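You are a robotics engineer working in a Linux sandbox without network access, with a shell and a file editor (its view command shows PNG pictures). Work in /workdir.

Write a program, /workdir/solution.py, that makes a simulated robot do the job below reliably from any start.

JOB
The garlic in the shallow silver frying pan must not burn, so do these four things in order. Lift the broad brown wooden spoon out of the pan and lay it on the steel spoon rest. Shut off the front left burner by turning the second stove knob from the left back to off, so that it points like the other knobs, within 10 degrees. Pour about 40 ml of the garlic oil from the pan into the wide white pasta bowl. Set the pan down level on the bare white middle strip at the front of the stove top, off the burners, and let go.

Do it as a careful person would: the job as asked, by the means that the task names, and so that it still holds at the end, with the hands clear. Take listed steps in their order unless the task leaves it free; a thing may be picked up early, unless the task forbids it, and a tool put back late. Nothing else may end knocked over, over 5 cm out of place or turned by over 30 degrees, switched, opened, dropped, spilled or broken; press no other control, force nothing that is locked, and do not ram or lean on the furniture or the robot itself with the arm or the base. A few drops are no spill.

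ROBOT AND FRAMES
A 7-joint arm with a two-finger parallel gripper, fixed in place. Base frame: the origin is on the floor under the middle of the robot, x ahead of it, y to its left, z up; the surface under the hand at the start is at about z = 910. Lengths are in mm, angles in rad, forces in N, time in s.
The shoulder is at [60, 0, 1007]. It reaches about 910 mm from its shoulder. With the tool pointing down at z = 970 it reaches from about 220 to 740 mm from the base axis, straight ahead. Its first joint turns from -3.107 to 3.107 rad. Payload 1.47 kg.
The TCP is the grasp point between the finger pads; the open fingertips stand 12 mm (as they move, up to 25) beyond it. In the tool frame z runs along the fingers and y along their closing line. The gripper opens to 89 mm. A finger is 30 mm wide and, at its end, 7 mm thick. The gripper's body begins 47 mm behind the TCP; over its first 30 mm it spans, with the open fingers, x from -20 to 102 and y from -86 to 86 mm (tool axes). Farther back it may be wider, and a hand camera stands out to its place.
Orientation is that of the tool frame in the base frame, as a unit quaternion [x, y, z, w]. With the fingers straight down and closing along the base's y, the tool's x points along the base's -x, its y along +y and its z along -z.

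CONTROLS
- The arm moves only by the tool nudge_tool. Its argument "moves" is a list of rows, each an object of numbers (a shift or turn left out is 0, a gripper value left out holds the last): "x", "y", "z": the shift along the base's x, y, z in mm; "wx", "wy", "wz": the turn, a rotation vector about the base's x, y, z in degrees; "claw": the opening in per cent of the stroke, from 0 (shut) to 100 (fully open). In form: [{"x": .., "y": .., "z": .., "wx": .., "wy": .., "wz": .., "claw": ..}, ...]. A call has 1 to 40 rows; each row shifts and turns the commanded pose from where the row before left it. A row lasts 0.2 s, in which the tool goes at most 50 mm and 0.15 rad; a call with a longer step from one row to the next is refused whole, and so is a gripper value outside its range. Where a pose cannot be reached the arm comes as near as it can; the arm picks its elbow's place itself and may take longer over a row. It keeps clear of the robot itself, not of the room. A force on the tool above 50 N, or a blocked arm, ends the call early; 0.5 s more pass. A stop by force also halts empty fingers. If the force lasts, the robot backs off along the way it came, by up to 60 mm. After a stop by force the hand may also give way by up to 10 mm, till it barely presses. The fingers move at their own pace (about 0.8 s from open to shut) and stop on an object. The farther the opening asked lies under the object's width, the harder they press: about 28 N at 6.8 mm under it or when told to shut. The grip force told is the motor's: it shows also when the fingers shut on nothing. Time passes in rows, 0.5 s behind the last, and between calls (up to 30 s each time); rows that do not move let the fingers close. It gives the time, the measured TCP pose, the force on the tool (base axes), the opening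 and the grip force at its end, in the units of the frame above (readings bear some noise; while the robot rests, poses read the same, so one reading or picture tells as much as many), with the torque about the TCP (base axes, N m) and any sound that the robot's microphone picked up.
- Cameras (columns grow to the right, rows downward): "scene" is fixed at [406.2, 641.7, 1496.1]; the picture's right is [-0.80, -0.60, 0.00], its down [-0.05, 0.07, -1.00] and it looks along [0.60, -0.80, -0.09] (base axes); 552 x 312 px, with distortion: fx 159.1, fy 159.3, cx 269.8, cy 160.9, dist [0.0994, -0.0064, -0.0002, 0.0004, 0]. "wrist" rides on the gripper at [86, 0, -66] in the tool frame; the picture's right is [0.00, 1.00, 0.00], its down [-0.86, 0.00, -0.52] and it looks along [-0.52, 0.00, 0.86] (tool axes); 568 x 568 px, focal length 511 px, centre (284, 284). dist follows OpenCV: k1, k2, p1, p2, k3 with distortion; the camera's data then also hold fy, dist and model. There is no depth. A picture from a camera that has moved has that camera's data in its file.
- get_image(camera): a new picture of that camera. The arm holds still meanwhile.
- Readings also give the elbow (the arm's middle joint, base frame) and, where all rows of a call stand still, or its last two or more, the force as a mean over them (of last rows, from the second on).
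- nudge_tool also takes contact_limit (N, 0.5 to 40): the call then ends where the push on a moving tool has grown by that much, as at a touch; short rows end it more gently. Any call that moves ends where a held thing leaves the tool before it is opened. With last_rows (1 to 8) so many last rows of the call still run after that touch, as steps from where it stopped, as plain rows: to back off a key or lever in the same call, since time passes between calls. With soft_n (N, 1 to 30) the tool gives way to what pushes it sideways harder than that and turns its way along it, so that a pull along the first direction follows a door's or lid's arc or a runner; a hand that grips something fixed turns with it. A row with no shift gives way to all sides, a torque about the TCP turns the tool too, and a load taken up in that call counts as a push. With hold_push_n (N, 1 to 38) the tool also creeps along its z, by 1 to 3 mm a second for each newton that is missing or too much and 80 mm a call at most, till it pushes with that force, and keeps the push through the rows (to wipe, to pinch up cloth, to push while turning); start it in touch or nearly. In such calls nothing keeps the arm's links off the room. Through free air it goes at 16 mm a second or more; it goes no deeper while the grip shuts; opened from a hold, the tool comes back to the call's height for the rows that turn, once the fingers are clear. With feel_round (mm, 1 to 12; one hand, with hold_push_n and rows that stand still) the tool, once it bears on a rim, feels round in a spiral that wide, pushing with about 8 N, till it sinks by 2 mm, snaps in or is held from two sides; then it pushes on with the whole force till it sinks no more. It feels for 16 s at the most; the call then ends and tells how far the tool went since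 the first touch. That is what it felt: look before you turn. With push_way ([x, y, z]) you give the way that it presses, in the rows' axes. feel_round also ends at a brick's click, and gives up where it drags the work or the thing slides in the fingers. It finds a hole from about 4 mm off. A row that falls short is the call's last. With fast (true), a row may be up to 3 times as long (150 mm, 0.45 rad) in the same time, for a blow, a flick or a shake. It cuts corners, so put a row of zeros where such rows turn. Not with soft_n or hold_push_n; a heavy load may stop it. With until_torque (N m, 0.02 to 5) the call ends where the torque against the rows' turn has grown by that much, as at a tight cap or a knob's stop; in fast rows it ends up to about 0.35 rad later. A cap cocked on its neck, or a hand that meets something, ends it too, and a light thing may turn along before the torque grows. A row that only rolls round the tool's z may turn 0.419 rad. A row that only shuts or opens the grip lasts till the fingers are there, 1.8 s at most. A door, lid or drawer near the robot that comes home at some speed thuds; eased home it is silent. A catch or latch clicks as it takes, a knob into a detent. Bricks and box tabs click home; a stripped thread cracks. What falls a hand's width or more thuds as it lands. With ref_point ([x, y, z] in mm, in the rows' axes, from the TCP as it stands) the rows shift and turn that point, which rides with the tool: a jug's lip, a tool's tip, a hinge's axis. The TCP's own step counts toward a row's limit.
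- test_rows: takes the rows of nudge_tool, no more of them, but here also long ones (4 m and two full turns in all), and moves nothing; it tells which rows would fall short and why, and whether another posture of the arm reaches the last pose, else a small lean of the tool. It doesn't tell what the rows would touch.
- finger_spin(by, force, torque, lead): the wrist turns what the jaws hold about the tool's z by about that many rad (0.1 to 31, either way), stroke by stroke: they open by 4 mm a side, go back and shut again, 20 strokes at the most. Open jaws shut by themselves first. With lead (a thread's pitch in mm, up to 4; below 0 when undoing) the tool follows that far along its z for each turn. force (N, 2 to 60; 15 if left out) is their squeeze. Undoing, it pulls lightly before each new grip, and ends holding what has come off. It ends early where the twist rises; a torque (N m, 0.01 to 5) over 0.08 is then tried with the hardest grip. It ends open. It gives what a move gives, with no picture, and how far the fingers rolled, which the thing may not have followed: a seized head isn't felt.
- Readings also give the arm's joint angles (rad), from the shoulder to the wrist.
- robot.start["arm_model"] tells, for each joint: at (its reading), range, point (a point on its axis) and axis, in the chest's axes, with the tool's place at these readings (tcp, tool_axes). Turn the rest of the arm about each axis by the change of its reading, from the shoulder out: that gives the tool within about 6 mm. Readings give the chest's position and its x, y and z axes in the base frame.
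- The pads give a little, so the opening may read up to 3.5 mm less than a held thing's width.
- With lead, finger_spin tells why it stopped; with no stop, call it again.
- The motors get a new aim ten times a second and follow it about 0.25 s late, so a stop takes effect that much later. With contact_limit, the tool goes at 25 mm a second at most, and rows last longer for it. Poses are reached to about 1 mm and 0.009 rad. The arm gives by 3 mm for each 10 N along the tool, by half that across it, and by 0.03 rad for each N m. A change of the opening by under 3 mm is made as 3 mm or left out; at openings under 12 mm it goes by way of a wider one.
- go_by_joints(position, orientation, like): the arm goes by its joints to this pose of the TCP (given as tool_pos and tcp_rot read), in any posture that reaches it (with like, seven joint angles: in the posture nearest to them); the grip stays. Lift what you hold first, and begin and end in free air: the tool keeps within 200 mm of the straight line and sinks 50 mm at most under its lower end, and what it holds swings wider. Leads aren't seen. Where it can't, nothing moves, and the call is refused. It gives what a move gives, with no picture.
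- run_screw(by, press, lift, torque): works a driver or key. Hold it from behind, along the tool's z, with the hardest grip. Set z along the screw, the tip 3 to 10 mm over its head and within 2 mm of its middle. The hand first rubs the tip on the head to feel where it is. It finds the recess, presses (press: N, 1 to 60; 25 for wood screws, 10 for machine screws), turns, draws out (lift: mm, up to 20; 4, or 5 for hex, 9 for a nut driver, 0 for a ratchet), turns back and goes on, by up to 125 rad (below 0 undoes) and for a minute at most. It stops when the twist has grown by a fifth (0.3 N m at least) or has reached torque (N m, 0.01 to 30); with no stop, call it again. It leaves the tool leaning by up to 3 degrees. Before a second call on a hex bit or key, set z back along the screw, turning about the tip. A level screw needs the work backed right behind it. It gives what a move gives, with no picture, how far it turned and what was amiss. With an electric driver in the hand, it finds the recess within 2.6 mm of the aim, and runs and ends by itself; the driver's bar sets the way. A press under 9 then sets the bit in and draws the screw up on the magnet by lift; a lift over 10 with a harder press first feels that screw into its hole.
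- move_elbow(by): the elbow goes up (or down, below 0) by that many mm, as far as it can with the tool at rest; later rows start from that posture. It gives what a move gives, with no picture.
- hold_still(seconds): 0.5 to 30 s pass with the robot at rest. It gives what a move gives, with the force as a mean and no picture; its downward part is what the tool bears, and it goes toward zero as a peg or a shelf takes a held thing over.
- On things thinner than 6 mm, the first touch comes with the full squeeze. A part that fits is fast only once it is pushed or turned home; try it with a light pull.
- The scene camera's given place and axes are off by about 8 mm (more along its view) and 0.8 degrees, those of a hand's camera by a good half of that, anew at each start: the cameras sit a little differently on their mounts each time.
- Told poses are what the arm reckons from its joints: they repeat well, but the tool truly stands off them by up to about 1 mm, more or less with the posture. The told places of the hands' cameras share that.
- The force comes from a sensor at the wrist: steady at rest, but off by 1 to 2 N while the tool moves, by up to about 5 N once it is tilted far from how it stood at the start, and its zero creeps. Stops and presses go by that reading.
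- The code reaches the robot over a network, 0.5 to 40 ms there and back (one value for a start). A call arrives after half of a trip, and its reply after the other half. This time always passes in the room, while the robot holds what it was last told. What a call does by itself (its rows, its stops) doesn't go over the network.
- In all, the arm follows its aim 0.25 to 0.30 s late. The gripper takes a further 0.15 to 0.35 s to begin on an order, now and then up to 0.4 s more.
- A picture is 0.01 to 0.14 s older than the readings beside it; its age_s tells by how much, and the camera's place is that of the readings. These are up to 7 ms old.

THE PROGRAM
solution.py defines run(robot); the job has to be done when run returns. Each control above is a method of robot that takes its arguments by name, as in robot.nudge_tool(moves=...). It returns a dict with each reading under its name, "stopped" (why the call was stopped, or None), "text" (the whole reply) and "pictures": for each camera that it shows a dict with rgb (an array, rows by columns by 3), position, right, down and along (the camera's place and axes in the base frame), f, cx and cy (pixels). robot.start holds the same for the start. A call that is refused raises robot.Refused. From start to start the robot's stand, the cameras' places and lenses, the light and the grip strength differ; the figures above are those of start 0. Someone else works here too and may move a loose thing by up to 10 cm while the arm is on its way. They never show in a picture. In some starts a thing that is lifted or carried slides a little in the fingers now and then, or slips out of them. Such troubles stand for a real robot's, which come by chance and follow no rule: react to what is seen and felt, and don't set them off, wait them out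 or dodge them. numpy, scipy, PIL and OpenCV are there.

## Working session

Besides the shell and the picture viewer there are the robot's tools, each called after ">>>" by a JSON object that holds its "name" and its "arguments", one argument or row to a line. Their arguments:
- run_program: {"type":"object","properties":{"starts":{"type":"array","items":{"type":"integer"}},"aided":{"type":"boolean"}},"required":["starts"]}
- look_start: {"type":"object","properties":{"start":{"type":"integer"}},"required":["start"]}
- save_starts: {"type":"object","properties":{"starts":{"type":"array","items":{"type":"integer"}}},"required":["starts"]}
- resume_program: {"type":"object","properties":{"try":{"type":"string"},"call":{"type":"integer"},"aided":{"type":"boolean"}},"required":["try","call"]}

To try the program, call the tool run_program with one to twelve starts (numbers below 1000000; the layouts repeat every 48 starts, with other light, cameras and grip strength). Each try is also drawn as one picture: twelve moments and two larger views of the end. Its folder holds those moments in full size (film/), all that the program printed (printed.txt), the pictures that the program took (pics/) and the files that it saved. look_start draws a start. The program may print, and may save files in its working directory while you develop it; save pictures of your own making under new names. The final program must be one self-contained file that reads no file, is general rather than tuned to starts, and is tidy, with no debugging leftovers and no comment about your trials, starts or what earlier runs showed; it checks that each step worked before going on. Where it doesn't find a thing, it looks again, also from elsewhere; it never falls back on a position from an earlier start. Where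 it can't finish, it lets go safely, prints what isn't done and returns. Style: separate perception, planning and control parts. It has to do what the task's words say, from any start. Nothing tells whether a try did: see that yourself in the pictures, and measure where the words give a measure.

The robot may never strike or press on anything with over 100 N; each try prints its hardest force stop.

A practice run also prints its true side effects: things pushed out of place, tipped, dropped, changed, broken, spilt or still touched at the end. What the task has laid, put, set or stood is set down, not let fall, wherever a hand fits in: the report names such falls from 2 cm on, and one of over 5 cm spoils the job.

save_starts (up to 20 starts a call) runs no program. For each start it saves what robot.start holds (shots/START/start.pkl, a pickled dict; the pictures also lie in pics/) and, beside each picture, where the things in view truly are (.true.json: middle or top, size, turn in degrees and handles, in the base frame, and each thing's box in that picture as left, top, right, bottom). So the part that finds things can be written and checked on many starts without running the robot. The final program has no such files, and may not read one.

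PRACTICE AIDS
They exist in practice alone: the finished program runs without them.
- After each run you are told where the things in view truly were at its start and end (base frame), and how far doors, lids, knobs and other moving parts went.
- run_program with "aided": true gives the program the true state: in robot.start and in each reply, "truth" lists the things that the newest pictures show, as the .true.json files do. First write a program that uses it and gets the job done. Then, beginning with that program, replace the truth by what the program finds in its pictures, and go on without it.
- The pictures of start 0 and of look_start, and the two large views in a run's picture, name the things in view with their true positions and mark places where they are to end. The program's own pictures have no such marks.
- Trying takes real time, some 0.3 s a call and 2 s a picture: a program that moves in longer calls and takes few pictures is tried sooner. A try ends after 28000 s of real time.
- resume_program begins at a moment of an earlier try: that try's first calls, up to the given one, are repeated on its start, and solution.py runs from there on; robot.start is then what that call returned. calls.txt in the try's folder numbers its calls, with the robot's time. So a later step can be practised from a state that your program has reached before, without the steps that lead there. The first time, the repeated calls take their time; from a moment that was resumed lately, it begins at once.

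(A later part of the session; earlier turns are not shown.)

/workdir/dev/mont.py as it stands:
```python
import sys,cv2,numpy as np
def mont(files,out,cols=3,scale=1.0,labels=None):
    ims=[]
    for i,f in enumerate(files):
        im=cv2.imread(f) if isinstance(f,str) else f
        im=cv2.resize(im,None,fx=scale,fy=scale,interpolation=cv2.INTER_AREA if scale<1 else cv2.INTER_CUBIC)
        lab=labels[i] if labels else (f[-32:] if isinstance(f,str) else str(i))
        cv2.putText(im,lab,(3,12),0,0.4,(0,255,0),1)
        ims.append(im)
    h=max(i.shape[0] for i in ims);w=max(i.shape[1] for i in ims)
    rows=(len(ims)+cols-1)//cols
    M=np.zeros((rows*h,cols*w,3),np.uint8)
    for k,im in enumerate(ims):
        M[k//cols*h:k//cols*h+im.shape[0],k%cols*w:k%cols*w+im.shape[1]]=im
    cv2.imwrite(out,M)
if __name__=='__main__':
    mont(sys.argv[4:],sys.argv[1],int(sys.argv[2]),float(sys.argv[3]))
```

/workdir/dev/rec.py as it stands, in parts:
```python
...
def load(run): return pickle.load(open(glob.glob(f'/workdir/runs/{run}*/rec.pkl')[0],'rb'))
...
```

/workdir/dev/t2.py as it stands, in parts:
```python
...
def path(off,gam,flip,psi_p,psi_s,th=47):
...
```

```bash
cd /workdir; cat dev/src/c1_view.py dev/src/c2_fit.py
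```

```text
# ======================================================================== perception: pictures

class View:
    """One wrist picture with the camera's place."""

    def __init__(self, picture, jaw_width):
        self.rgb = np.ascontiguousarray(picture["rgb"], np.uint8)
        self.told = Pose(picture["position"], np.column_stack([picture[k] for k in ("right", "down", "along")]))
        self.camera = self.told
        self.focal = picture["f"]
        self.centre = np.array([picture["cx"], picture["cy"]]) - 0.5
        self.smooth = cv2.GaussianBlur(self.rgb.astype(np.float32), (0, 0), 0.8)
        self.shade = np.log(self.smooth + 14)
        self.clear = self.beside_fingers(jaw_width)
        self.features = None

    def beside_fingers(self, jaw_width):
        """Mask of the pixels that the fingers leave free."""
        tip = 26.5 - 13 * (jaw_width / JAW_STROKE) ** 2.5
        profile = ((-1.5, 0), (10, 0), (19, -13), (34, -55), (-1.5, -55))
        clear = np.full(self.rgb.shape[:2], 255, np.uint8)
        for side in (-1, 1):
            hull = [(x, side * (jaw_width / 2 + y), tip + z) for x in (-17, 17) for y, z in profile]
            points = CAMERA_MOUNT.inverse()(hull)
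            pixels = self.centre + self.focal * points[:, :2] / points[:, 2:]
            outline = cv2.convexHull(pixels.round().astype(np.int32))
            cv2.fillConvexPoly(clear, outline, 0)
            cv2.polylines(clear, [outline], True, 0, 24)
        return clear

    def project(self, points):
        """Pixels and depths of points given in the base frame."""
        local = (points - self.camera.p) @ self.camera.R
        depth = np.maximum(local[..., 2], 1.0)
        return self.centre + self.focal * local[..., :2] / depth[..., None], depth

    def rays(self, pixels):
        local = np.column_stack([(pixels - self.centre) / self.focal, np.ones(len(pixels))])
        return local @ self.camera.R.T / np.linalg.norm(local, axis=1)[:, None]

    def shows(self, pixels, border=2.0):
        size = np.array(self.rgb.shape[1::-1])
        inside = ((pixels > border) & (pixels < size - 1 - border)).all(-1)
        column, row = np.moveaxis(np.clip(pixels, 0, size - 1).astype(int), -1, 0)
        return inside & (self.clear[row, column] > 0)

    def read(self, image, pixels):
        """The image's values at an array of pixels with two leading axes."""
        pixels = np.clip(pixels, -10, 10000).astype(np.float32)
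        return cv2.remap(image, pixels[..., 0], pixels[..., 1], cv2.INTER_LINEAR, borderMode=cv2.BORDER_REPLICATE)

    def flatten(self, image, plane, xs, ys):
        """The image laid onto a grid in a plane (rows along y), and where it is valid."""
        grid = np.stack(np.meshgrid(xs, ys, [0.0]), -1)[:, :, 0]
        pixels, _ = self.project(plane(grid))
        return self.read(image, pixels), self.shows(pixels)


class Camera:
    """Makes views, and finds how the camera really sits on the hand from points that several of them share."""

    def __init__(self):
        self.offset = np.zeros(6)
        self.views = []
        self.pairs = []
        self.matched = []

    def view(self, picture, jaw_width):
        view = View(picture, jaw_width)
        view.camera = view.told @ self.correction(self.offset)
        self.views.append(view)
        return view

    @staticmethod
    def correction(offset):
        return Pose(offset[:3], Rotation.from_rotvec(offset[3:] / 1000).as_matrix())

    @staticmethod
    def match(a, b):
        for view in (a, b):
            if view.features is None:
                grey = cv2.cvtColor(view.rgb, cv2.COLOR_RGB2GRAY)
                grey = (255 * np.sqrt(grey / 255)).astype(np.uint8)
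                spots, marks = cv2.SIFT_create(900, contrastThreshold=0.015).detectAndCompute(grey, view.clear)
                view.features = np.array([spot.pt for spot in spots]).reshape(-1, 2) - 0.25, marks
        if min(len(a.features[0]), len(b.features[0])) < 2:
            return np.zeros((0, 2)), np.zeros((0, 2))
        good = [best for best, second in cv2.BFMatcher().knnMatch(a.features[1], b.features[1], k=2)
                if best.distance < 0.75 * second.distance]
        return a.features[0][[m.queryIdx for m in good]], b.features[0][[m.trainIdx for m in good]]

    def misses(self, offset, pairs):
        """By how many pixels the rays of matched points pass each other."""
        correction = self.correction(offset)
        for view in self.matched:
            view.camera = view.told @ correction
        gaps = []
        for a, b, in_a, in_b in pairs:
            base = unit(b.camera.p - a.camera.p)
            from_a, from_b = np.cross(a.rays(in_a), base), np.cross(b.rays(in_b), base)
            spread = np.sqrt((from_a ** 2 + from_b ** 2).sum(1))
            gaps.append(a.focal * (from_a * b.rays(in_b)).sum(1) / spread)
        return gaps

    def calibrate(self, views):
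        """Add views of a still scene to those already used, and correct all views."""
        views = [view for view in views if view not in self.matched]
        self.matched += views
        for a, b in itertools.combinations(views, 2):
            shift, _ = a.told.gap_to(b.told)
            if shift > 30 and a.told.R[:, 2] @ b.told.R[:, 2] > 0.65:
                self.pairs.append((a, b, *self.match(a, b)))
        for bound, scale in ((12.0, 1.5), (2.0, 0.4)):
            near = [np.abs(gaps) < bound for gaps in self.misses(self.offset, self.pairs)]
            pairs = [(a, b, in_a[keep], in_b[keep]) for (a, b, in_a, in_b), keep in zip(self.pairs, near)]
            self.offset = least_squares(
                lambda offset: np.concatenate(self.misses(offset, pairs) + [offset / ([12] * 3 + [20] * 3)]),
                self.offset, loss="cauchy", f_scale=scale, diff_step=1e-4).x
        for view in self.views:
            view.camera = view.told @ self.correction(self.offset)


# ======================================================================== perception: outlines

class Outline:
    """Points along a thing's edges, in its own frame. Seen from above, the outside is to their right."""

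    def __init__(self, points, tangents, roundness, contrast):
        self.points, self.tangents, self.roundness, self.contrast = points, tangents, roundness, contrast

    @staticmethod
    def along(corners, spacing=5.0, roundness=0.0, contrast=0):
        """roundness is the edge's radius; contrast is 1 if the outside is lighter, -1 if darker, 0 if either."""
        corners = np.asarray(corners, float)
        marks = np.r_[0, np.cumsum(np.linalg.norm(np.diff(corners, axis=0), axis=1))]
        stops = np.linspace(0, marks[-1], max(2, round(marks[-1] / spacing) + 1))
        path = np.column_stack([np.interp(stops, marks, column) for column in corners.T])
        steps = np.diff(path, axis=0)
        same = np.ones(len(steps))
        return Outline((path[1:] + path[:-1]) / 2, steps / np.linalg.norm(steps, axis=1)[:, None],
                       roundness * same, contrast * same)

    @staticmethod
    def ring(radius, height, spacing=6.0, start=0.0, end=360.0, squash=1.0, **edge):
        count = round(np.radians(end - start) * radius / spacing)
        angles = np.radians(start + (np.arange(count) + 0.5) * (end - start) / count)
        cos, sin, same = np.cos(angles), np.sin(angles), np.ones(count)
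        return Outline(np.column_stack([radius * cos, radius * squash * sin, height * same]),
                       np.column_stack([-sin, cos, 0 * same]),
                       edge.get("roundness", 0.0) * same, edge.get("contrast", 0) * same)

    @staticmethod
    def band(stations, **edge):
        """Both sides of a long shape, from rows of x, right y, left y and z with growing x."""
        x, right, left, z = np.asarray(stations, float).T
        return (Outline.along(np.column_stack([x, right, z]), **edge)
                + Outline.along(np.column_stack([x, left, z])[::-1], **edge))

    def __add__(self, other):
        return Outline(*(np.concatenate(both) for both in zip(vars(self).values(), vars(other).values())))

    def mirrored(self):
        return Outline(self.points * [1, -1, 1], self.tangents * [-1, 1, -1], self.roundness, self.contrast)

    def seen_from(self, view, pose):
        """Where the edge points should show, their outward directions there, and their depths."""
        pixels, depth = view.project(pose(self.points))
        ahead = view.project(pose(self.points + self.tangents))[0] - pixels
        outward = ahead[:, ::-1] * [-1, 1] / (np.linalg.norm(ahead, axis=1)[:, None] + 1e-9)
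        return pixels + outward * (self.roundness * view.focal / depth)[:, None], outward, depth


def nearest_edges(view, pixels, outward, contrast, reach):
    """How far outward of each pixel the likeliest edge lies, and how strong it is."""
    steps = np.arange(-reach - 1.5, reach + 1.6, 0.5)
    profile = view.read(view.smooth, pixels[:, None] + steps[:, None] * outward[:, None])
    slope = profile[:, 4:] - profile[:, :-4]
    strength = np.linalg.norm(slope, axis=2) * (slope.sum(2) * contrast[:, None] >= 0)
    before, here, after = strength[:, :-2], strength[:, 1:-1], strength[:, 2:]
    steps = steps[3:-3]
    relative = here / (profile[:, 3:-3].mean(2) + 20)
    merit = ((here >= before) & (here > after)) * np.tanh(relative / 0.5) * np.exp(-(steps / reach) ** 2)
    best = np.arange(len(pixels)), merit.argmax(1)
    between = (before[best] - after[best]) / np.minimum(before[best] - 2 * here[best] + after[best], -1e-6)
    return steps[best[1]] + 0.25 * np.clip(between, -1, 1), relative[best] * (merit[best] > 0)


def edge_gaps(view, outline, pose, reach):
    """For the visible points: pixels to their edges, weights, and how a small move of the thing changes them."""
    pixels, outward, depth = outline.seen_from(view, pose)
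    shown = view.shows(pixels) & (depth > 30)
    if not shown.any():
        return np.zeros(0), np.zeros(0), np.zeros((0, 6))
    pixels, outward, depth = pixels[shown], outward[shown], depth[shown]
    gaps, strength = nearest_edges(view, pixels, outward, outline.contrast[shown], reach)
    slant = (outward * (pixels - view.centre)).sum(1) / view.focal
    push = np.column_stack([outward, -slant]) * (view.focal / depth)[:, None] @ view.camera.R.T @ pose.R
    return gaps, np.clip((strength - 0.04) / 0.08, 0, 1), np.hstack([push, np.cross(outline.points[shown], push)])


def support(views, outline, pose, slack=1.5):
    """The share of the outline's visible points that lie on edges, and how many are visible."""
    gaps, weights, _ = (np.concatenate(part) for part in zip(*(edge_gaps(v, outline, pose, 2 * slack) for v in views)))
    return float(((np.abs(gaps) < slack) * weights).sum() / max(len(gaps), 20)), len(gaps)


def fit(views, outline, pose, freedom, reaches=(8, 5, 3, 2), pivot=np.zeros(3)):
    """Move the pose till the outline lies on edges. freedom: how far it may be off along and about its axes."""
    freedom = np.r_[freedom[:3], np.radians(freedom[3:])]
    moved = np.zeros(6)
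    for reach in reaches:
        gaps, weights, effect = (np.concatenate(part) for part in
                                 zip(*(edge_gaps(view, outline, pose, reach) for view in views)))
        effect[:, 3:] -= np.cross(pivot, effect[:, :3])
        effect *= freedom
        step = np.zeros(6)
        for scale in reach * np.array([0.6, 0.4, 0.3, 0.25, 0.25]):
            trust = weights / (1 + ((gaps - effect @ step) / scale) ** 2) ** 2 / 6
            step = np.linalg.solve(effect.T * trust @ effect + np.eye(6), effect.T @ (trust * gaps) - moved)
        moved += step
        step *= freedom
        pose = pose @ Pose(R=Rotation.from_rotvec(step[3:]).as_matrix()).pinned(pivot, pivot + step[:3])
    return pose
```

```bash
cd /workdir; cat dev/src/d_plan.py dev/src/e_arm.py; cat dev/collect.py
```

```text
# ======================================================================== planning

def look_pose(target, yaw, rise, distance, roll=0.0):
    """Tool pose that puts the camera at a distance from the target, in the given direction."""
    away = heading(yaw, rise)
    down = spin(away, roll) @ heading(yaw, rise - 90)
    camera = Pose(target + distance * away, np.column_stack([np.cross(down, -away), down, -away]))
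    return camera @ CAMERA_MOUNT.inverse()


def scan_pose(azimuth):
    return look_pose(heading(azimuth) * 590 + Z * (SURFACE_Z + 40), azimuth + 180, 62, 540)


def posture(pose, kind):
    """Joint angles to stay near: the arm turned towards the wrist, the rest as is usual for the kind of work."""
    wrist = pose(-Z * (0 if kind == "over" else 270))
    facing = np.arctan2(wrist[1], wrist[0])
    return {"over": [facing, -0.6, 0.0, 1.5, 0.0, 0.9, 0.0],
            "knob": [facing, 0.0, 0.0, 2.2, -1.6, 1.4, 0.0],
            "pan": [facing - 0.6, -0.3, 0.4, 2.6, -1.6, 1.4, 1.2]}[kind]


def stove_look(stove, target, yaw, *rest):
    """A look given in the stove's frame."""
    return look_pose(stove(target), stove.yaw + yaw, *rest)


def survey_looks(stove):
    """Looks from several sides at the pan, the spoon, the rest and the bowl."""
    return [stove_look(stove, *look) for look in (
        ((-120, -70, 70), -12, 52, 370),
        ((-200, 120, 40), -5, 72, 470),
        ((-370, 25, 20), 15, 50, 440),
        ((-140, -140, 60), 45, 72, 440),
        ((-120, -70, 80), 90, 54, 340))]


def overhead_looks(stove, place):
    """Two looks from above at a place on the stove top."""
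    return [look_pose(place, stove.yaw + yaw, rise, 420) for yaw, rise in ((0, 58), (40, 72))]


def spoon_grasp(spoon, along, depth):
    """Pinch of the handle's edges, the fingers' lowest corner so deep under a point along it."""
    tool = Pose(R=axes(-heading(0, SPOON_GRIP_SLANT), Z))
    return Pose.of(spoon.p, spoon.yaw, spoon.pitch) @ tool.pinned(FINGER_CORNER, np.array([along, 0, -depth]))


def rest_place(rest, past_curl, height, yaw=0.0, pitch=0.0):
    """Spoon pose with its tip so far past the rest's curl and so high over the stove top."""
    attitude = Pose.of((0, 0, 0), rest.yaw + yaw, pitch)
    aside = np.tan(np.radians(yaw)) * (REST_DISH_AT - past_curl)
    return attitude.pinned(SPOON_TIP, rest([-past_curl, aside, height]))


def knob_grasp(knob, angle):
    """Fingers along the knob's axis, on either side of its bar."""
    out = knob.R[:, 0]
    return Pose(knob.p + out * KNOB_GRIP_OUT, axes(-out, spin(out, angle) @ Z))


def pan_grasp(pan, roll=PAN_GRIP_ROLL):
    """Hook grip from the side: one finger under the handle, the other on it, farther out."""
    z = heading(104.5, -3.8)
    return pan @ Pose(PAN_GRIP_AT - 7 * z, spin(z, roll) @ axes(z, -X))


def pour_pose(stove, bowl, tilt, aside=0.0, back=0.0, height=25.0):
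    """Pan pose with its lip over the bowl's middle, or off it by so much."""
    yaw = stove.yaw + POUR_YAW
    lip = bowl.p + Z * (BOWL_HEIGHT + height) - stove.R[:, 1] * aside - heading(yaw) * back
    return Pose.of((0, 0, 0), yaw, tilt).pinned(PAN_LIP, lip)


def next_tilt(tilt, poured):
    """Tilt for the next pour, from what the last tilt gave."""
    kept = np.interp(tilt, POUR_TILTS, POUR_KEPT)
    missing = WANTED_ML - poured if poured > 6 else 24
    return float(np.interp(missing - kept, -POUR_KEPT, POUR_TILTS))


# ======================================================================== control

class Arm:
    """Smooth moves of the tool, or of a thing that it holds."""

    ROW_SECONDS = 0.2
    MOST_ROWS = 39

    def __init__(self, robot):
        self.robot = robot
        self.note(robot.start)

    def note(self, reply):
        self.pose = Pose(reply["tool_pos"], Rotation.from_quat(reply["tcp_rot"]).as_matrix())
        self.joints = np.array(reply["joint angles"])
        self.width = reply["gripper_width"]
        self.force = np.array(reply["ft_force"])
        self.time = reply["t"]
        return reply.get("stopped")

    def picture(self):
        return self.robot.get_image(camera="wrist")["pictures"]["wrist"]

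    def wait(self, seconds):
        self.note(self.robot.hold_still(seconds=seconds))

    def jaws(self, width):
        self.note(self.robot.nudge_tool(moves=[{"claw": self.per_cent(width)}]))

    @staticmethod
    def per_cent(width):
        return float(np.clip(100 * width / JAW_STROKE, 0, 100))

    def jump(self, pose, posture):
        """Go by the joints, to the posture nearest to the given one. Tells whether it arrived."""
        try:
            self.note(self.robot.go_by_joints(
                position=pose.p.tolist(), orientation=Rotation.from_matrix(pose.R).as_quat().tolist(),
                like=[float(q) for q in posture]))
        except self.robot.Refused:
            return False
        return self.pose.gap_to(pose)[0] < 15

    def sample(self, path, hold, speed, turn_rate, ramp):
        """Tool poses, one a row, along the path of the held frame, speeding up and slowing down."""
        grip = hold.inverse()
        path = [self.pose @ hold] + list(path)
        spans = []
        for a, b in zip(path, path[1:]):
            shift, turn = a.gap_to(b)
            spans.append(max(shift / speed, (a @ grip).gap_to(b @ grip)[0] / speed, turn / turn_rate, 1e-3))
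        marks = np.r_[0, np.cumsum(spans)]
        for count in itertools.count(1):
            times = (np.arange(count) + 0.5) * self.ROW_SECONDS
            pace = np.minimum(1, np.minimum(times, times[::-1]) / ramp) * self.ROW_SECONDS
            if pace.sum() >= marks[-1]:
                break
        places = np.interp(np.cumsum(pace) * marks[-1] / pace.sum(), marks, np.arange(len(path)))
        legs = np.minimum(places.astype(int), len(spans) - 1)
        return [path[leg].towards(path[leg + 1], place - leg) @ grip for leg, place in zip(legs, places)], legs

    def attempt(self, path, hold=Pose(), speed=220.0, turn_rate=38.0, ramp=0.3, width=None, **limits):
        """Follow the path once. Gives why it stopped early, if it did, and the part still to go."""
        path = list(path)
        while path:
            poses, legs = self.sample(path, hold, speed, turn_rate, ramp)
            remainder = []
            if len(poses) > self.MOST_ROWS:
                cut = self.MOST_ROWS - int(ramp / self.ROW_SECONDS) - 2
                remainder = path[legs[cut]:]
                path = path[:legs[cut]] + [poses[cut] @ hold]
                poses, legs = self.sample(path, hold, speed, turn_rate, ramp)
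            rows = [dict(zip(("x", "y", "z", "wx", "wy", "wz"), np.r_[a.step_to(b)].tolist()))
                    for a, b in zip([self.pose] + poses, poses)]
            if width is not None:
                rows[0]["claw"] = self.per_cent(width)
            stopped = self.note(self.robot.nudge_tool(moves=rows + [{"x": 0.0}], **limits))
            if stopped:
                reached = np.argmin([np.dot(self.pose.gap_to(pose), (1, 3)) for pose in poses])
                return stopped, path[legs[reached]:] + remainder
            path = remainder
        return None, []

    def move(self, *path, **manner):
        """Follow the path to its end; go on after a stop unless the tool has met something."""
        for _ in range(4):
            stopped, path = self.attempt(path, **manner)
            if not stopped:
                return
            if "force" in stopped:
                break
        raise Trouble("the arm stopped: " + stopped)

    def feel(self, pose, newtons, **manner):
        """Move slowly towards the pose. Tells whether the tool touched something on the way."""
        return bool(self.attempt([pose], speed=22.0, ramp=0.1, contact_limit=newtons, **manner)[0])


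"""truth-driven run with the planned looks; records views with truth"""
import sys,pickle
exec(''.join(open(f'/workdir/dev/src/{n}.py').read() for n in ('a_base','b_shapes','d_plan','e_arm')))
def run(robot,pour=(36,),spill=False):
    rec=[]; last={}
    class A(Arm):
        def note(s,r):
            last.update(r); st=super().note(r)
            if st and not any(k in st for k in('torque grew','force on the tool ch')): print('STOP',s.time,st[:90])
            return st
    orig=robot.go_by_joints
    class RB:
        Refused=robot.Refused; start=robot.start
        def __getattr__(s,n): return getattr(robot,n)
        def go_by_joints(s,**k):
            try: return orig(**k)
            except robot.Refused as e: print('refused',str(e)[:150]); raise
    arm=A(RB())
    def jump(p,q):
        if not arm.jump(p,q): arm.move(p)
    known={}
    def T(n):
        for t in last['truth']: known[t['name']]=t
        if not any(t['name']==n for t in last['truth']): print('unseen',n)
        return known[n]
    def see(tag):
        if spill: return
        r=robot.get_image(camera='wrist'); pic=r['pictures']['wrist']; last['truth']=r['truth']; rec.append(dict(tag=tag,pic=pic,truth=last['truth'],tool=(arm.pose.p,arm.pose.R),w=arm.width,t=arm.time,q=arm.joints))
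    def look(p,tag):
        arm.move(p); g=arm.pose.gap_to(p)
        if g[0]>3: print('short',tag,np.round(g))
        see(tag)
    def spoon():
        t=T('wooden spoon'); S=Pose.of(t['centre'],t['yaw'],t['tilt']); return S@Pose((0,-4.5,0))
    def pan():
        t=T('frying pan'); c=np.array(t['centre']); h=np.array(t['handles'][0])-c
        return Pose.of(c,t['yaw'],np.degrees(np.arcsin(h[2]/np.linalg.norm(h)))-10.9).pinned(np.array([101.5,0,44]),c)
    rec.append(dict(tag='start',pic=robot.start['pictures']['wrist'],truth=last['truth'],tool=(arm.pose.p,arm.pose.R),w=arm.width,t=0))
    try:
        stove=Pose.of(np.array(T('stove middle strip')['top'])+[0,128,0],90)
        az=np.degrees(np.arctan2(arm.pose.p[1],arm.pose.p[0]))
        p=scan_pose(az); jump(p,posture(p,'over')); see('scan0'); look(scan_pose(-58),'scan1')
        for i,p in enumerate(survey_looks(stove)): look(p,f'survey{i}')
        pass
        S=spoon(); t=T('spoon rest'); rest=Pose.of(np.array(t['centre'])*[1,1,0]+Z*914+heading(t['yaw']+180)*122,t['yaw']+180)
        g=spoon_grasp(S,120,7); n=S.R[:,2]
        arm.move(g.shifted(n*90),width=32); see('prespoon')
        arm.move(g.shifted(n*14)); touched=arm.feel(g,3); piv=S([5,0,0])
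        g2=spoon_grasp(S.turned(Z,12,piv),120,22)
        arm.move(g.turned(Z,12,piv),speed=50); t2=arm.feel(g2,4); S2=spoon()
        arm.jaws(0); S3=spoon(); hold=arm.pose.inverse()@S3; print('spoon',touched,t2,arm.width,last['grip_force'],np.round(S2.p-S.p),round(S2.yaw),np.round(S3.p-S.p),round(S3.yaw))
        see('spoon_shut')
        arm.move(S3.shifted(Z*70),hold=hold,speed=90); see('spoon_up')
        arm.move(rest_place(rest,-15,90,5,17),hold=hold,speed=140,turn_rate=30); see('spoon_stage')
        arm.move(rest_place(rest,40,84,5,14),rest_place(rest,130,70,5,11),rest_place(rest,264,55,5,7),hold=hold,speed=140,turn_rate=25); see('spoon_over')
        h2=arm.pose.inverse()@spoon(); print('slide',np.round(hold.gap_to(h2),1))
        arm.move(rest_place(rest,264,32,5,3),hold=hold,speed=60); t3=arm.feel(rest_place(rest,264,17,5,3)@hold.inverse(),2.5); S4=spoon()
        arm.jaws(42); arm.move(arm.pose@Pose((20,0,-85)),speed=120); see('laid'); S5=spoon(); print('laid',t3,stove.inverse()(S4.p).round(),stove.inverse()(S5.p).round(),round(S5.yaw),'end',stove.inverse()(S5([152,0,0])).round(),arm.time)
        arm.move(arm.pose.shifted(Z*60+stove.R[:,0]*40),stove_look(stove,(-330,30,30),12,55,400),width=89); see('laid2')
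        p=stove_look(stove,(2,-130,-76),0,32,400,90); jump(p,posture(p,'knob')); see('knobs')
        knob=Pose.of(stove([22,-204,-76]),90)
        look(look_pose(knob.p,90,14,210,90),'knob1')
        g=knob_grasp(knob,90); arm.move(g.shifted(knob.R[:,0]*55),width=27); see('knob2')
        arm.move(g.shifted(knob.R[:,0]*24)); arm.feel(g,5); arm.jaws(0); w=arm.width
        arm.attempt([arm.pose.turned(knob.R[:,0],-96)],turn_rate=30,until_torque=0.4); print('knob',w,T('front left burner knob')['now'],arm.time)
        arm.jaws(32); arm.move(arm.pose.shifted(knob.R[:,0]*90)); see('knob3')
        arm.move(arm.pose.shifted(Z*260+knob.R[:,0]*20),width=89)
        P=pan(); p=stove_look(stove,(-130,-150,60),0,58,430); jump(p,posture(p,'over')); see('pan0')
        look(stove_look(stove,(-130,-130,60),40,72,430),'pan1'); look(stove_look(stove,(-190,130,40),10,72,450),'bowl')
        bowl=Pose(np.array(T('pasta bowl')['centre'])*[1,1,0]+Z*934)
        g=pan_grasp(P,PAN_GRIP_ROLL-12).shifted(Z*3); p=(g@Pose((0,0,-130))).shifted(Z*30)
        arm.move(stove_look(stove,(-60,-130,60),0,55,380))
        jump(p,posture(p,'pan')); arm.jaws(53); see('prepan0')
        arm.move(g@Pose((0,0,-50))); see('prepan1'); arm.move(g@Pose((0,0,-32))); t4=arm.feel(g,5); arm.move(pan_grasp(P),turn_rate=15); see('pan_in'); arm.jaws(0); see('pan_shut')
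        hold=arm.pose.inverse()@P; slow=dict(speed=70,turn_rate=12,ramp=0.7)
        arm.move(P.shifted(Z*15),hold=hold,speed=15); see('pan_lift'); print('pan',t4,arm.width,last['grip_force'],arm.force,round(pan().pitch,1)); hold=arm.pose.inverse()@pan()
        out,right=stove.R[:,0],stove.R[:,1]
        viewp=Pose.of(bowl.p-285*right+10*out+Z*51,stove.yaw+35); via=Pose.of(stove([-123,-19,106]),stove.yaw+20)
        arm.move(P.shifted(Z*65+out*12),viewp,hold=hold,**slow); see('bowl0'); hold=arm.pose.inverse()@pan()
        for b in pour:
            arm.move(via,pour_pose(stove,bowl,18,60,25,61),pour_pose(stove,bowl,27,0,0,28),hold=hold,**slow); see('prepour'); hold=arm.pose.inverse()@pan()
            arm.move(pour_pose(stove,bowl,b-1.5,height=22),hold=hold,speed=30,turn_rate=6); hold=arm.pose.inverse()@pan()
            arm.move(pour_pose(stove,bowl,b,height=22),hold=hold,speed=30,turn_rate=4); arm.wait(3); see('pour'); print('pour',b,round(pan().pitch,1),arm.width)
            arm.move(pour_pose(stove,bowl,25,0,0,34),pour_pose(stove,bowl,18,60,25,61),via,viewp,hold=hold,**slow); arm.wait(1); see('bowl1'); hold=arm.pose.inverse()@pan()
        def low(a,dz,r): return Pose.of(stove([-107.5,-a,dz]),stove.yaw+31).turned(out,-r)
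        if spill:
            for b in (25,45,55,62,68,72): arm.move(Pose.of((0,0,0),100,b).pinned(PAN_LIP,stove([-173,-49,66])),hold=hold,**slow); hold=arm.pose.inverse()@pan()
            arm.wait(8); return
        arm.move(low(36,62,0),low(36,32,5),hold=hold,**slow); see('low'); hold=arm.pose.inverse()@pan().turned(out,-5,pan()([101,0,44]))
        arm.move(low(36,17,5),low(9,10,4),low(0,4,0),hold=hold,speed=25,turn_rate=6); see('low2'); print('low',stove.inverse()(pan().p).round(),arm.width)
        arm.move(low(0,0.5,0),hold=hold,speed=10); w=arm.width
        for k in (3.5,7,12): arm.jaws(w+k)
        P=pan(); g=pan_grasp(P,PAN_GRIP_ROLL-12).shifted(Z*3); arm.move(g,width=55,turn_rate=12,speed=20); see('released')
        arm.move(g@Pose((0,0,-75)),speed=60); arm.move(arm.pose.shifted(Z*220),width=89); print('end',stove.inverse()(pan().p).round(),round(pan().yaw),T('frying pan')['tilt'],arm.time)
        p=stove_look(stove,(-130,20,40),0,65,480); jump(p,posture(p,'over')); see('end0'); look(stove_look(stove,(-160,60,40),30,75,450),'end1')
    except Trouble as e: print('TROUBLE',e)
    finally: pickle.dump(rec,open('rec.pkl','wb'))
```

```bash
cd /workdir; cat dev/h.py dev/shape.py dev/rec.py dev/t5.py dev/kin.py; cat solution.py; ls runs | tail -20; python3 dev/rec.py 045_start7 0 24 6 0.55
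```

```text
import sys,glob,pickle,time,os; sys.path.insert(0,'/workdir/dev')
from mont import mont
for f in sorted(glob.glob('/workdir/dev/src/*.py')): exec(compile(open(f).read(),f,'exec'))
np.set_printoptions(precision=1,suppress=True,linewidth=200)
class Run:
    def __init__(s,name,cal=None):
        s.name=name; s.dir=glob.glob(f'/workdir/runs/{name}*')[0]; s.rec=pickle.load(open(s.dir+'/rec.pkl','rb')); s.cam=Camera(); s.v=[]
        if cal is None and os.path.exists(s.dir+'/cal.npy'): cal=np.load(s.dir+'/cal.npy')
        if cal is not None: s.cam.offset=np.array(cal,float)
        known={}
        for r in s.rec:
            v=s.cam.view(r['pic'],r['w']); v.tag=r['tag']; v.r=r; known.update({t['name']:t for t in r.get('truth',[])}); v.T=dict(known); v.tool=Pose(*r['tool']); s.v.append(v)
    def get(s,*tags): return [v for v in s.v if any(v.tag.startswith(t) for t in tags)]
def t_stove(v): return Pose.of(np.array(v.T['stove middle strip']['top'])+[0,128,0],90)
def t_pan(v):
    t=v.T['frying pan']; c=np.array(t['centre']); h=np.array(t['handles'][0])-c
    return Pose.of(c,t['yaw'],0 if t['tilt']==0 else np.degrees(np.arcsin(h[2]/np.linalg.norm(h)))-10.9).pinned(np.array([101.5,0,44]),c)
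def t_spoon(v):
    t=v.T['wooden spoon']; return Pose.of(t['centre'],t['yaw'],t['tilt'])@Pose((0,-4.5,0))
def t_rest(v):
    t=v.T['spoon rest']; return Pose.of(np.array(t['centre'])*[1,1,0]+Z*914+heading(t['yaw']+180)*122,t['yaw']+180)
def t_bowl(v): return Pose(np.array(v.T['pasta bowl']['centre'])*[1,1,0]+Z*934)
def overlay(v,pts,s=1,crop=None,col=(255,255,0),px=None,gain=False):
    im=v.rgb[...,::-1]
    if gain: im=(255*np.sqrt(im/255)).astype(np.uint8)
    im=cv2.resize(im,None,fx=s,fy=s,interpolation=cv2.INTER_CUBIC)
    for P,c in ([(v.project(p)[0],col) for p in pts]+list(px or [])):
        for p in (P+0.5)*s:
            if np.abs(p).max()<5000: cv2.circle(im,(int(p[0]),int(p[1])),1 if s>1 else 0,c,-1)
    if crop: im=im[crop[1]*s:crop[3]*s,crop[0]*s:crop[2]*s]
    return im
OLD=['044_start5','045_start2','045_start3','045_start7','045_start8','045_start9','045_start1']
from h import *
def freeform(items,pts,tan,rho,reach=(5,3,2),sig=(3,3),fixrho=False,smooth=0.5,contrast=0):
    "items: (view,pose). per point offsets outward and up, common roundness"
    pts=pts.copy(); N=len(pts); out=np.cross(tan,Z); out/=np.linalg.norm(out,axis=1)[:,None]; up=np.cross(out,tan); tot=np.zeros((N,2))
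    for r in reach:
        O=Outline(pts,tan,np.full(N,rho),np.full(N,contrast)); I=[];G=[];W=[];A=[]
        for v,p in items:
            px,n,d=O.seen_from(v,p); sh=v.shows(px)&(d>30)
            g,w,e=edge_gaps(v,O,p,r)
            if not len(g): continue
            I.append(np.where(sh)[0]); G.append(g); W.append(w); A.append(np.c_[(e[:,:3]*out[sh]).sum(1),(e[:,:3]*up[sh]).sum(1),v.focal/d[sh]])
        I,G,W,A=map(np.concatenate,(I,G,W,A)); x=np.zeros(2*N+1)
        import scipy.sparse as sp
        k=np.arange(len(I)); J=sp.csr_matrix((A.T.ravel(),(np.r_[k,k,k],np.r_[I,I+N,np.full(len(I),2*N)])),shape=(len(I),2*N+1))
        D=np.diff(np.eye(N),2,axis=0); P=np.zeros((2*N+1,)*2); P[:N,:N]=np.eye(N)/sig[0]**2+D.T@D/smooth**2; P[N:-1,N:-1]=np.eye(N)/sig[1]**2+4*D.T@D/smooth**2; P[-1,-1]=1e6 if fixrho else 0.1
        x0=np.r_[tot[:,0],tot[:,1],0]
        for sc in r*np.array([.6,.4,.3,.25,.25,.25]):
            t=W/(1+((G-J@x)/sc)**2)**2; x=np.linalg.solve((J.T@sp.diags(t)@J).toarray()+P,J.T@(t*G)-P@x0)
        pts+=out*x[:N,None]+up*x[N:-1,None]; rho+=x[-1]; tot+=np.c_[x[:N],x[N:-1]]
    res=G-J@x
    return pts,rho,np.mean((abs(res)<1)*W)
import pickle,glob,cv2,numpy as np,sys
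sys.path.insert(0,'/workdir/dev')
from mont import mont
def load(run): return pickle.load(open(glob.glob(f'/workdir/runs/{run}*/rec.pkl')[0],'rb'))
if __name__=='__main__':
    R=load(sys.argv[1]); a,b=int(sys.argv[2]),int(sys.argv[3])
    mont([r['pic']['rgb'][...,::-1].copy() for r in R[a:b]],'/tmp/m.png',int(sys.argv[4]),float(sys.argv[5]),[f"{a+i} {r['tag']} t={r['t']}" for i,r in enumerate(R[a:b])])
import sys; sys.path.insert(0,'/workdir/dev')
from kin import K
exec(''.join(open(f'/workdir/dev/src/{n}.py').read() for n in ('a_base','b_shapes','d_plan','e_arm')))
np.set_printoptions(precision=1,suppress=True,linewidth=220,floatmode='fixed',sign=' ')
SH=[(0,0),(0,-100),(50,0),(100,-50)]
def ik(pose,like):
    like=np.array(like,float)
    def res(q):
        p,R=K.fk(q); return np.r_[(p-pose.p),200*Rotation.from_matrix(R@pose.R.T).as_rotvec(),0.5*(q-like)]
    s=least_squares(res,like,bounds=(K.lim[:,0],K.lim[:,1])); return s.x,np.linalg.norm(s.fun[:6])
def lp(target,yaw,rise,dist,up):
    away=heading(yaw,rise); d=heading(up,-60); d=heading(up) if rise>0 else d; down=unit(d-away*(d@away))
    return Pose(target+dist*away,np.column_stack([np.cross(down,-away),down,-away]))@CAMERA_MOUNT.inverse()
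def show(name,fn,kind):
    out=[]
    for s in SH:
        st=Pose.of((281+s[0],-307+s[1],914),90); p=fn(st); q,e=ik(p,posture(p,kind)); out.append(f"{q}{'!%d'%e if e>1 else ''}")
    print(f'{name:9s}',*out)
if __name__=='__main__':
    for az in (-10,-50,-90):
        p=look_pose(heading(az)*580+Z*954,az+180,80,480); print(az,p.p,*ik(p,posture(p,'over')))
    for n,(t,y,r,d,u) in dict(a=((-120,-90,70),-15,62,370,10),b=((-200,110,40),0,84,440,10),c=((-360,25,20),5,66,430,15),d=((-140,-140,60),50,78,420,45),e=((-120,-70,80),110,62,340,70)).items():
        show(n,lambda st: lp(st(t),90+y,r,d,90+u),'over')
    sp=lambda st: Pose.of(st([-141,-90.5,71]),147,18)
    show('prespoon',lambda st: spoon_grasp(sp(st),120,7).shifted(sp(st).R[:,2]*90),'over')
    rest=lambda st: Pose.of(st([-282,27,0]),89)
    for a in ((-15,90,5,17),(130,70,5,11),(264,25,5,3)):
        show('lay',lambda st: spoon_grasp(rest_place(rest(st),*a),120,22),'over')
    show('laid2',lambda st: lp(st((-330,30,30)),102,66,400,102),'over')
    for d in (400,330): show('knobs',lambda st: stove_look(st,(2,-130,-76),0,32,d,90),'knob')
    show('knob',lambda st: knob_grasp(Pose.of(st([22,-204,-76]),90),90),'knob')
    for n,(t,y,r,d,u) in dict(a=((-130,-140,60),-25,55,400,40),b=((-130,-140,60),-20,78,400,50),c=((-200,90,40),-50,62,430,50)).items():
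        show('pan'+n,lambda st: lp(st(t),90+y,r,d,90+u),'pan')
    pan=lambda st: Pose.of(st([-170,-216,20]),152)
    show('prepan',lambda st: (pan_grasp(pan(st),20)@Pose((0,0,-130))).shifted(Z*30),'pan')
    show('pan',lambda st: pan_grasp(pan(st)),'pan')
import numpy as np,pickle
from scipy.spatial.transform import Rotation as Rot
from scipy.optimize import least_squares
from lib import *
def rodr(a,t):
    K=np.array([[0,-a[2],a[1]],[a[2],0,-a[0]],[-a[1],a[0],0]]); return np.eye(3)+np.sin(t)*K+(1-np.cos(t))*K@K
class Kin:
    def __init__(s,start):
        m=start['arm_model']; c=np.array(start['chest position'])
        s.at=np.array(m['at']); s.lim=np.array(m['range']); s.pt=np.array(m['point'])+c; s.ax=np.array([unit(a) for a in m['axis']])
        s.tcp=np.array(m['tcp'])+c; s.R0=Rot.from_matrix(np.array(m['tool_axes']).T).as_matrix()
    def fk(s,q,full=False):
        R=np.eye(3); t=np.zeros(3); P=[];A=[]
        for i in range(7):
            P.append(R@s.pt[i]+t); A.append(R@s.ax[i])
            Ri=rodr(s.ax[i],q[i]-s.at[i]); t=t+R@(s.pt[i]-Ri@s.pt[i]); R=R@Ri
        if full: return R@s.tcp+t,R@s.R0,np.array(P),np.array(A)
        return R@s.tcp+t,R@s.R0
    def ik(s,p,R,q0,it=60,margin=0.03):
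        q=np.array(q0,float)
        for _ in range(it):
            pc,Rc,P,A=s.fk(q,True)
            e=np.r_[(p-pc)/300,Rot.from_matrix(R@Rc.T).as_rotvec()]
            if np.abs(e).max()<3e-4: return q,True
            J=np.vstack([np.cross(A,pc-P).T/300,A.T])
            free=np.ones(7,bool)
            for _ in range(3):
                Jf=J*free; dq=Jf.T@np.linalg.solve(Jf@Jf.T+1e-3*np.eye(6),e)
                dq*=min(1,0.4/np.abs(dq).max())
                bad=free&((q+dq<s.lim[:,0]+margin)|(q+dq>s.lim[:,1]-margin))
                if not bad.any(): break
                free&=~bad
            q=np.clip(q+dq,s.lim[:,0]+margin,s.lim[:,1]-margin)
        return q,False
K=Kin(pickle.load(open('/workdir/shots/0/start.pkl','rb')))
if __name__=='__main__':
    np.set_printoptions(precision=2,suppress=True,linewidth=200)
    print(K.fk([-1.98,-1.57,1.6,1.82,0.37,1.42,2.92]))
    print(K.fk(np.zeros(7),True))
    print(K.fk([0,0,0,1,0,0,0],True))
import sys; sys.path.insert(0,'/workdir/dev')
import collect
def run(robot): collect.run(robot,(35.5,39))
033_start0
034_start0
035_start0
036_start0
037_start0
038_start0
039_start0
040_start2
040_start5
040_start8
041_start5
042_start5
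043_start5
044_start5
045_start1
045_start2
045_start3
045_start7
045_start8
045_start9
```

View /tmp/m.png

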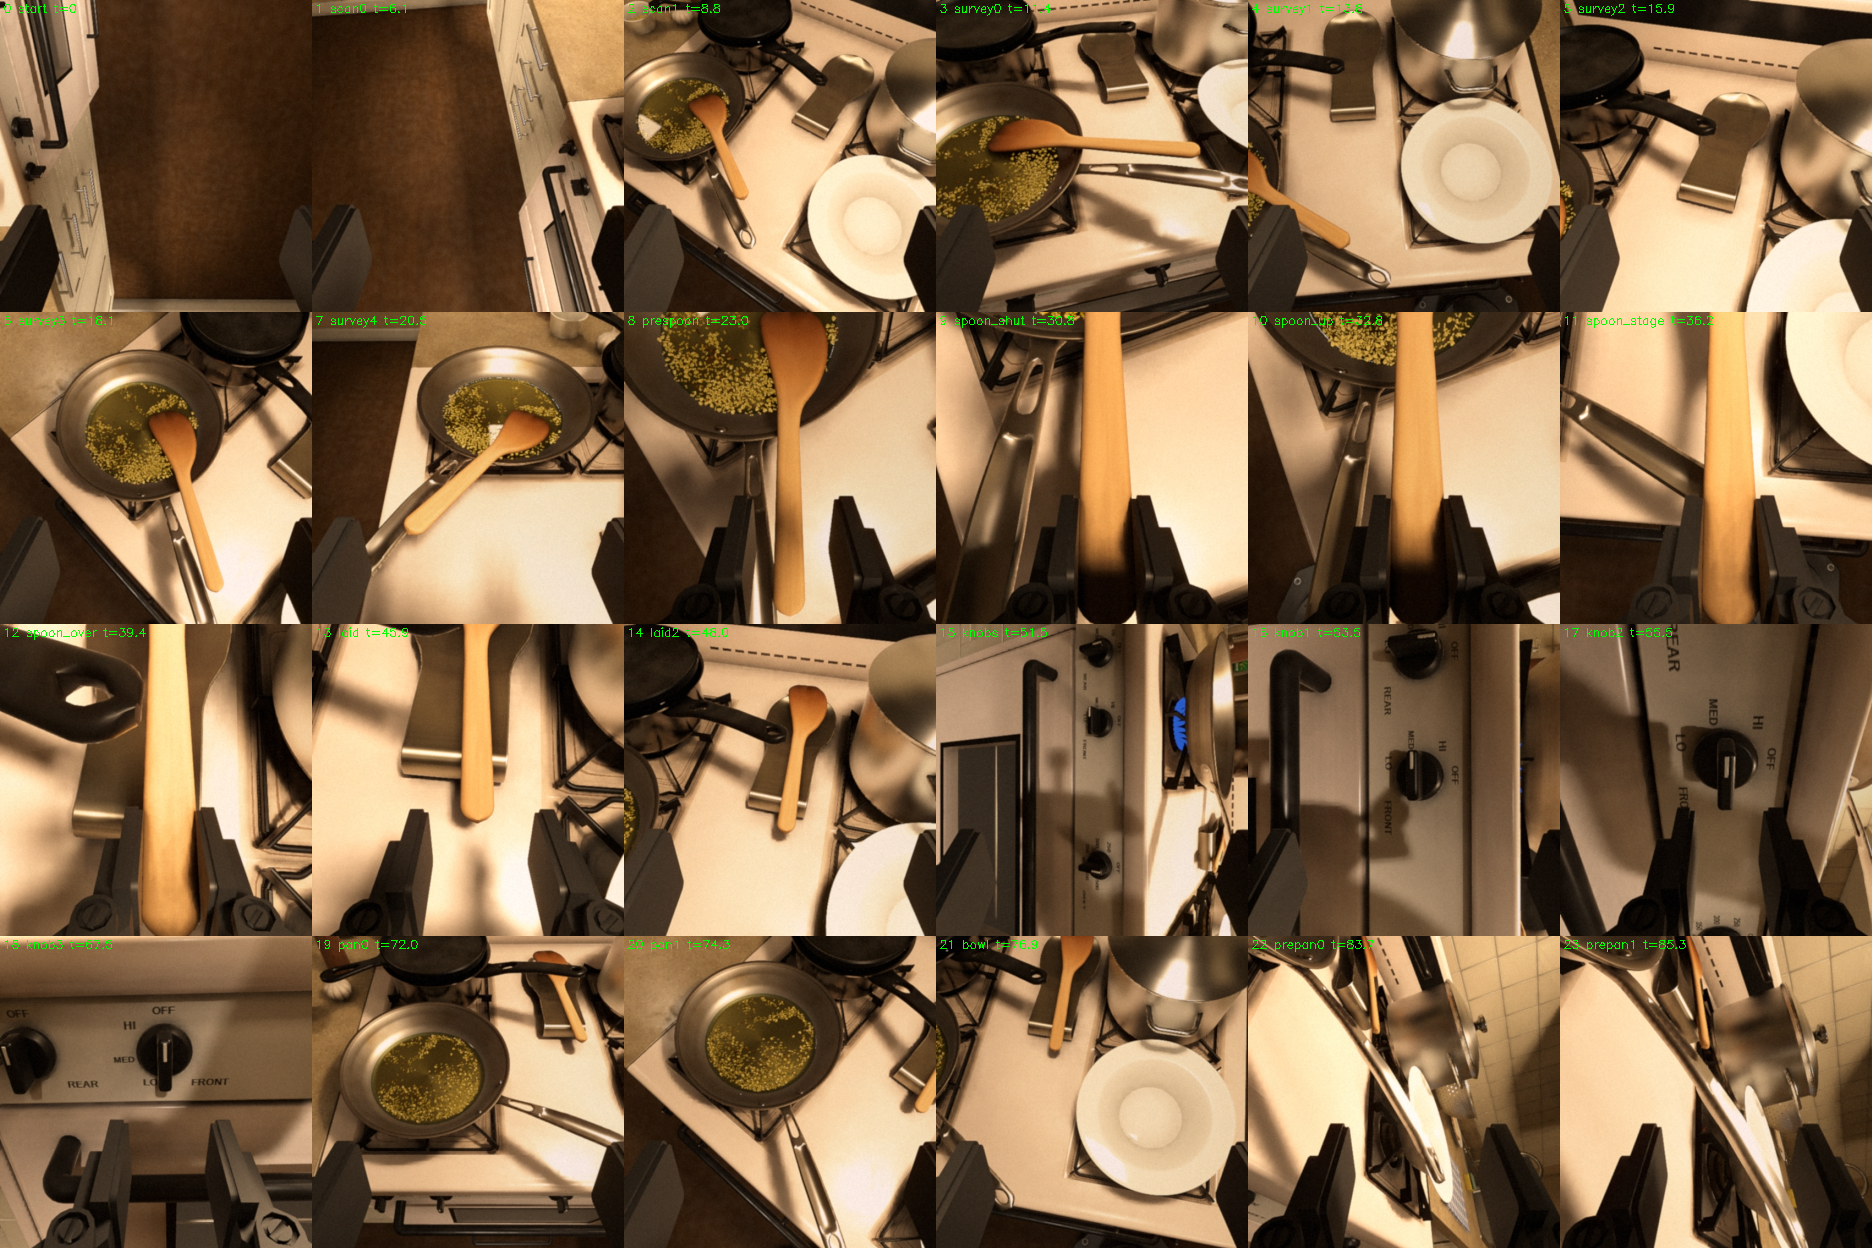

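```bash
cd /workdir; python3 dev/rec.py 045_start7 24 42 6 0.55; python3 - <<'E'
import sys; sys.path.insert(0,'dev')
from rec import load
R=load('045_start7')
for t in R[4]['truth']: print(t)
E
```

```text
{'name': 'wooden spoon', 'centre': [419.0, -452.0, 985.0], 'size': [305.0, 72.0, 10.0], 'yaw': 147.0, 'tilt': 18, 'foot_top_z': [934.0, 1036.0]}
{'name': 'spoon rest', 'centre': [302.0, -711.0, 930.0], 'size': [245.0, 118.0, 31.0], 'yaw': -91.0, 'tilt': 0, 'foot_top_z': [914.0, 945.0]}
{'name': 'front left burner knob', 'centre': [535.0, -303.0, 838.0], 'handles': [[535.0, -293.0, 838.0]], 'moves': 'turns', 'axis': [0.0, 1.0, 0.0], 'pivot': [535.0, -313.0, 838.0], 'now': 90.0, 'shut_open': [0.0, 165.0]}
{'name': 'frying pan', 'centre': [458.0, -429.0, 978.0], 'size': [468.0, 265.0, 88.0], 'yaw': 152.0, 'tilt': 0, 'foot_top_z': [934.0, 1022.0], 'handles': [[327.0, -359.0, 1008.0]]}
{'name': 'pasta bowl', 'centre': [112.0, -469.0, 956.0], 'size': [230.0, 226.0, 45.0], 'yaw': 180.0, 'tilt': 0, 'foot_top_z': [934.0, 979.0]}
{'name': 'stove middle strip', 'top': [331.0, -435.0, 914.0], 'size': [194.0, 250.0], 'yaw': 180.0}
{'name': 'hood light knob', 'centre': [100.0, -421.0, 1655.0], 'handles': [[100.0, -413.0, 1655.0]], 'moves': 'turns', 'axis': [0.0, -1.0, 0.0], 'pivot': [100.0, -429.0, 1655.0], 'now': 90.0, 'shut_open': [0.0, 90.0]}
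{'name': 'burner grate', 'centre': [112.0, -472.0, 922.0], 'size': [223.0, 230.0, 24.0], 'yaw': 180.0, 'tilt': 0, 'foot_top_z': [910.0, 934.0]}
{'name': 'stock pot lid', 'centre': [112.0, -699.0, 1094.0], 'size': [220.0, 220.0, 59.0], 'yaw': -90.0, 'tilt': 0, 'foot_top_z': [1064.0, 1124.0], 'handles': [[112.0, -699.0, 1118.0]]}
```

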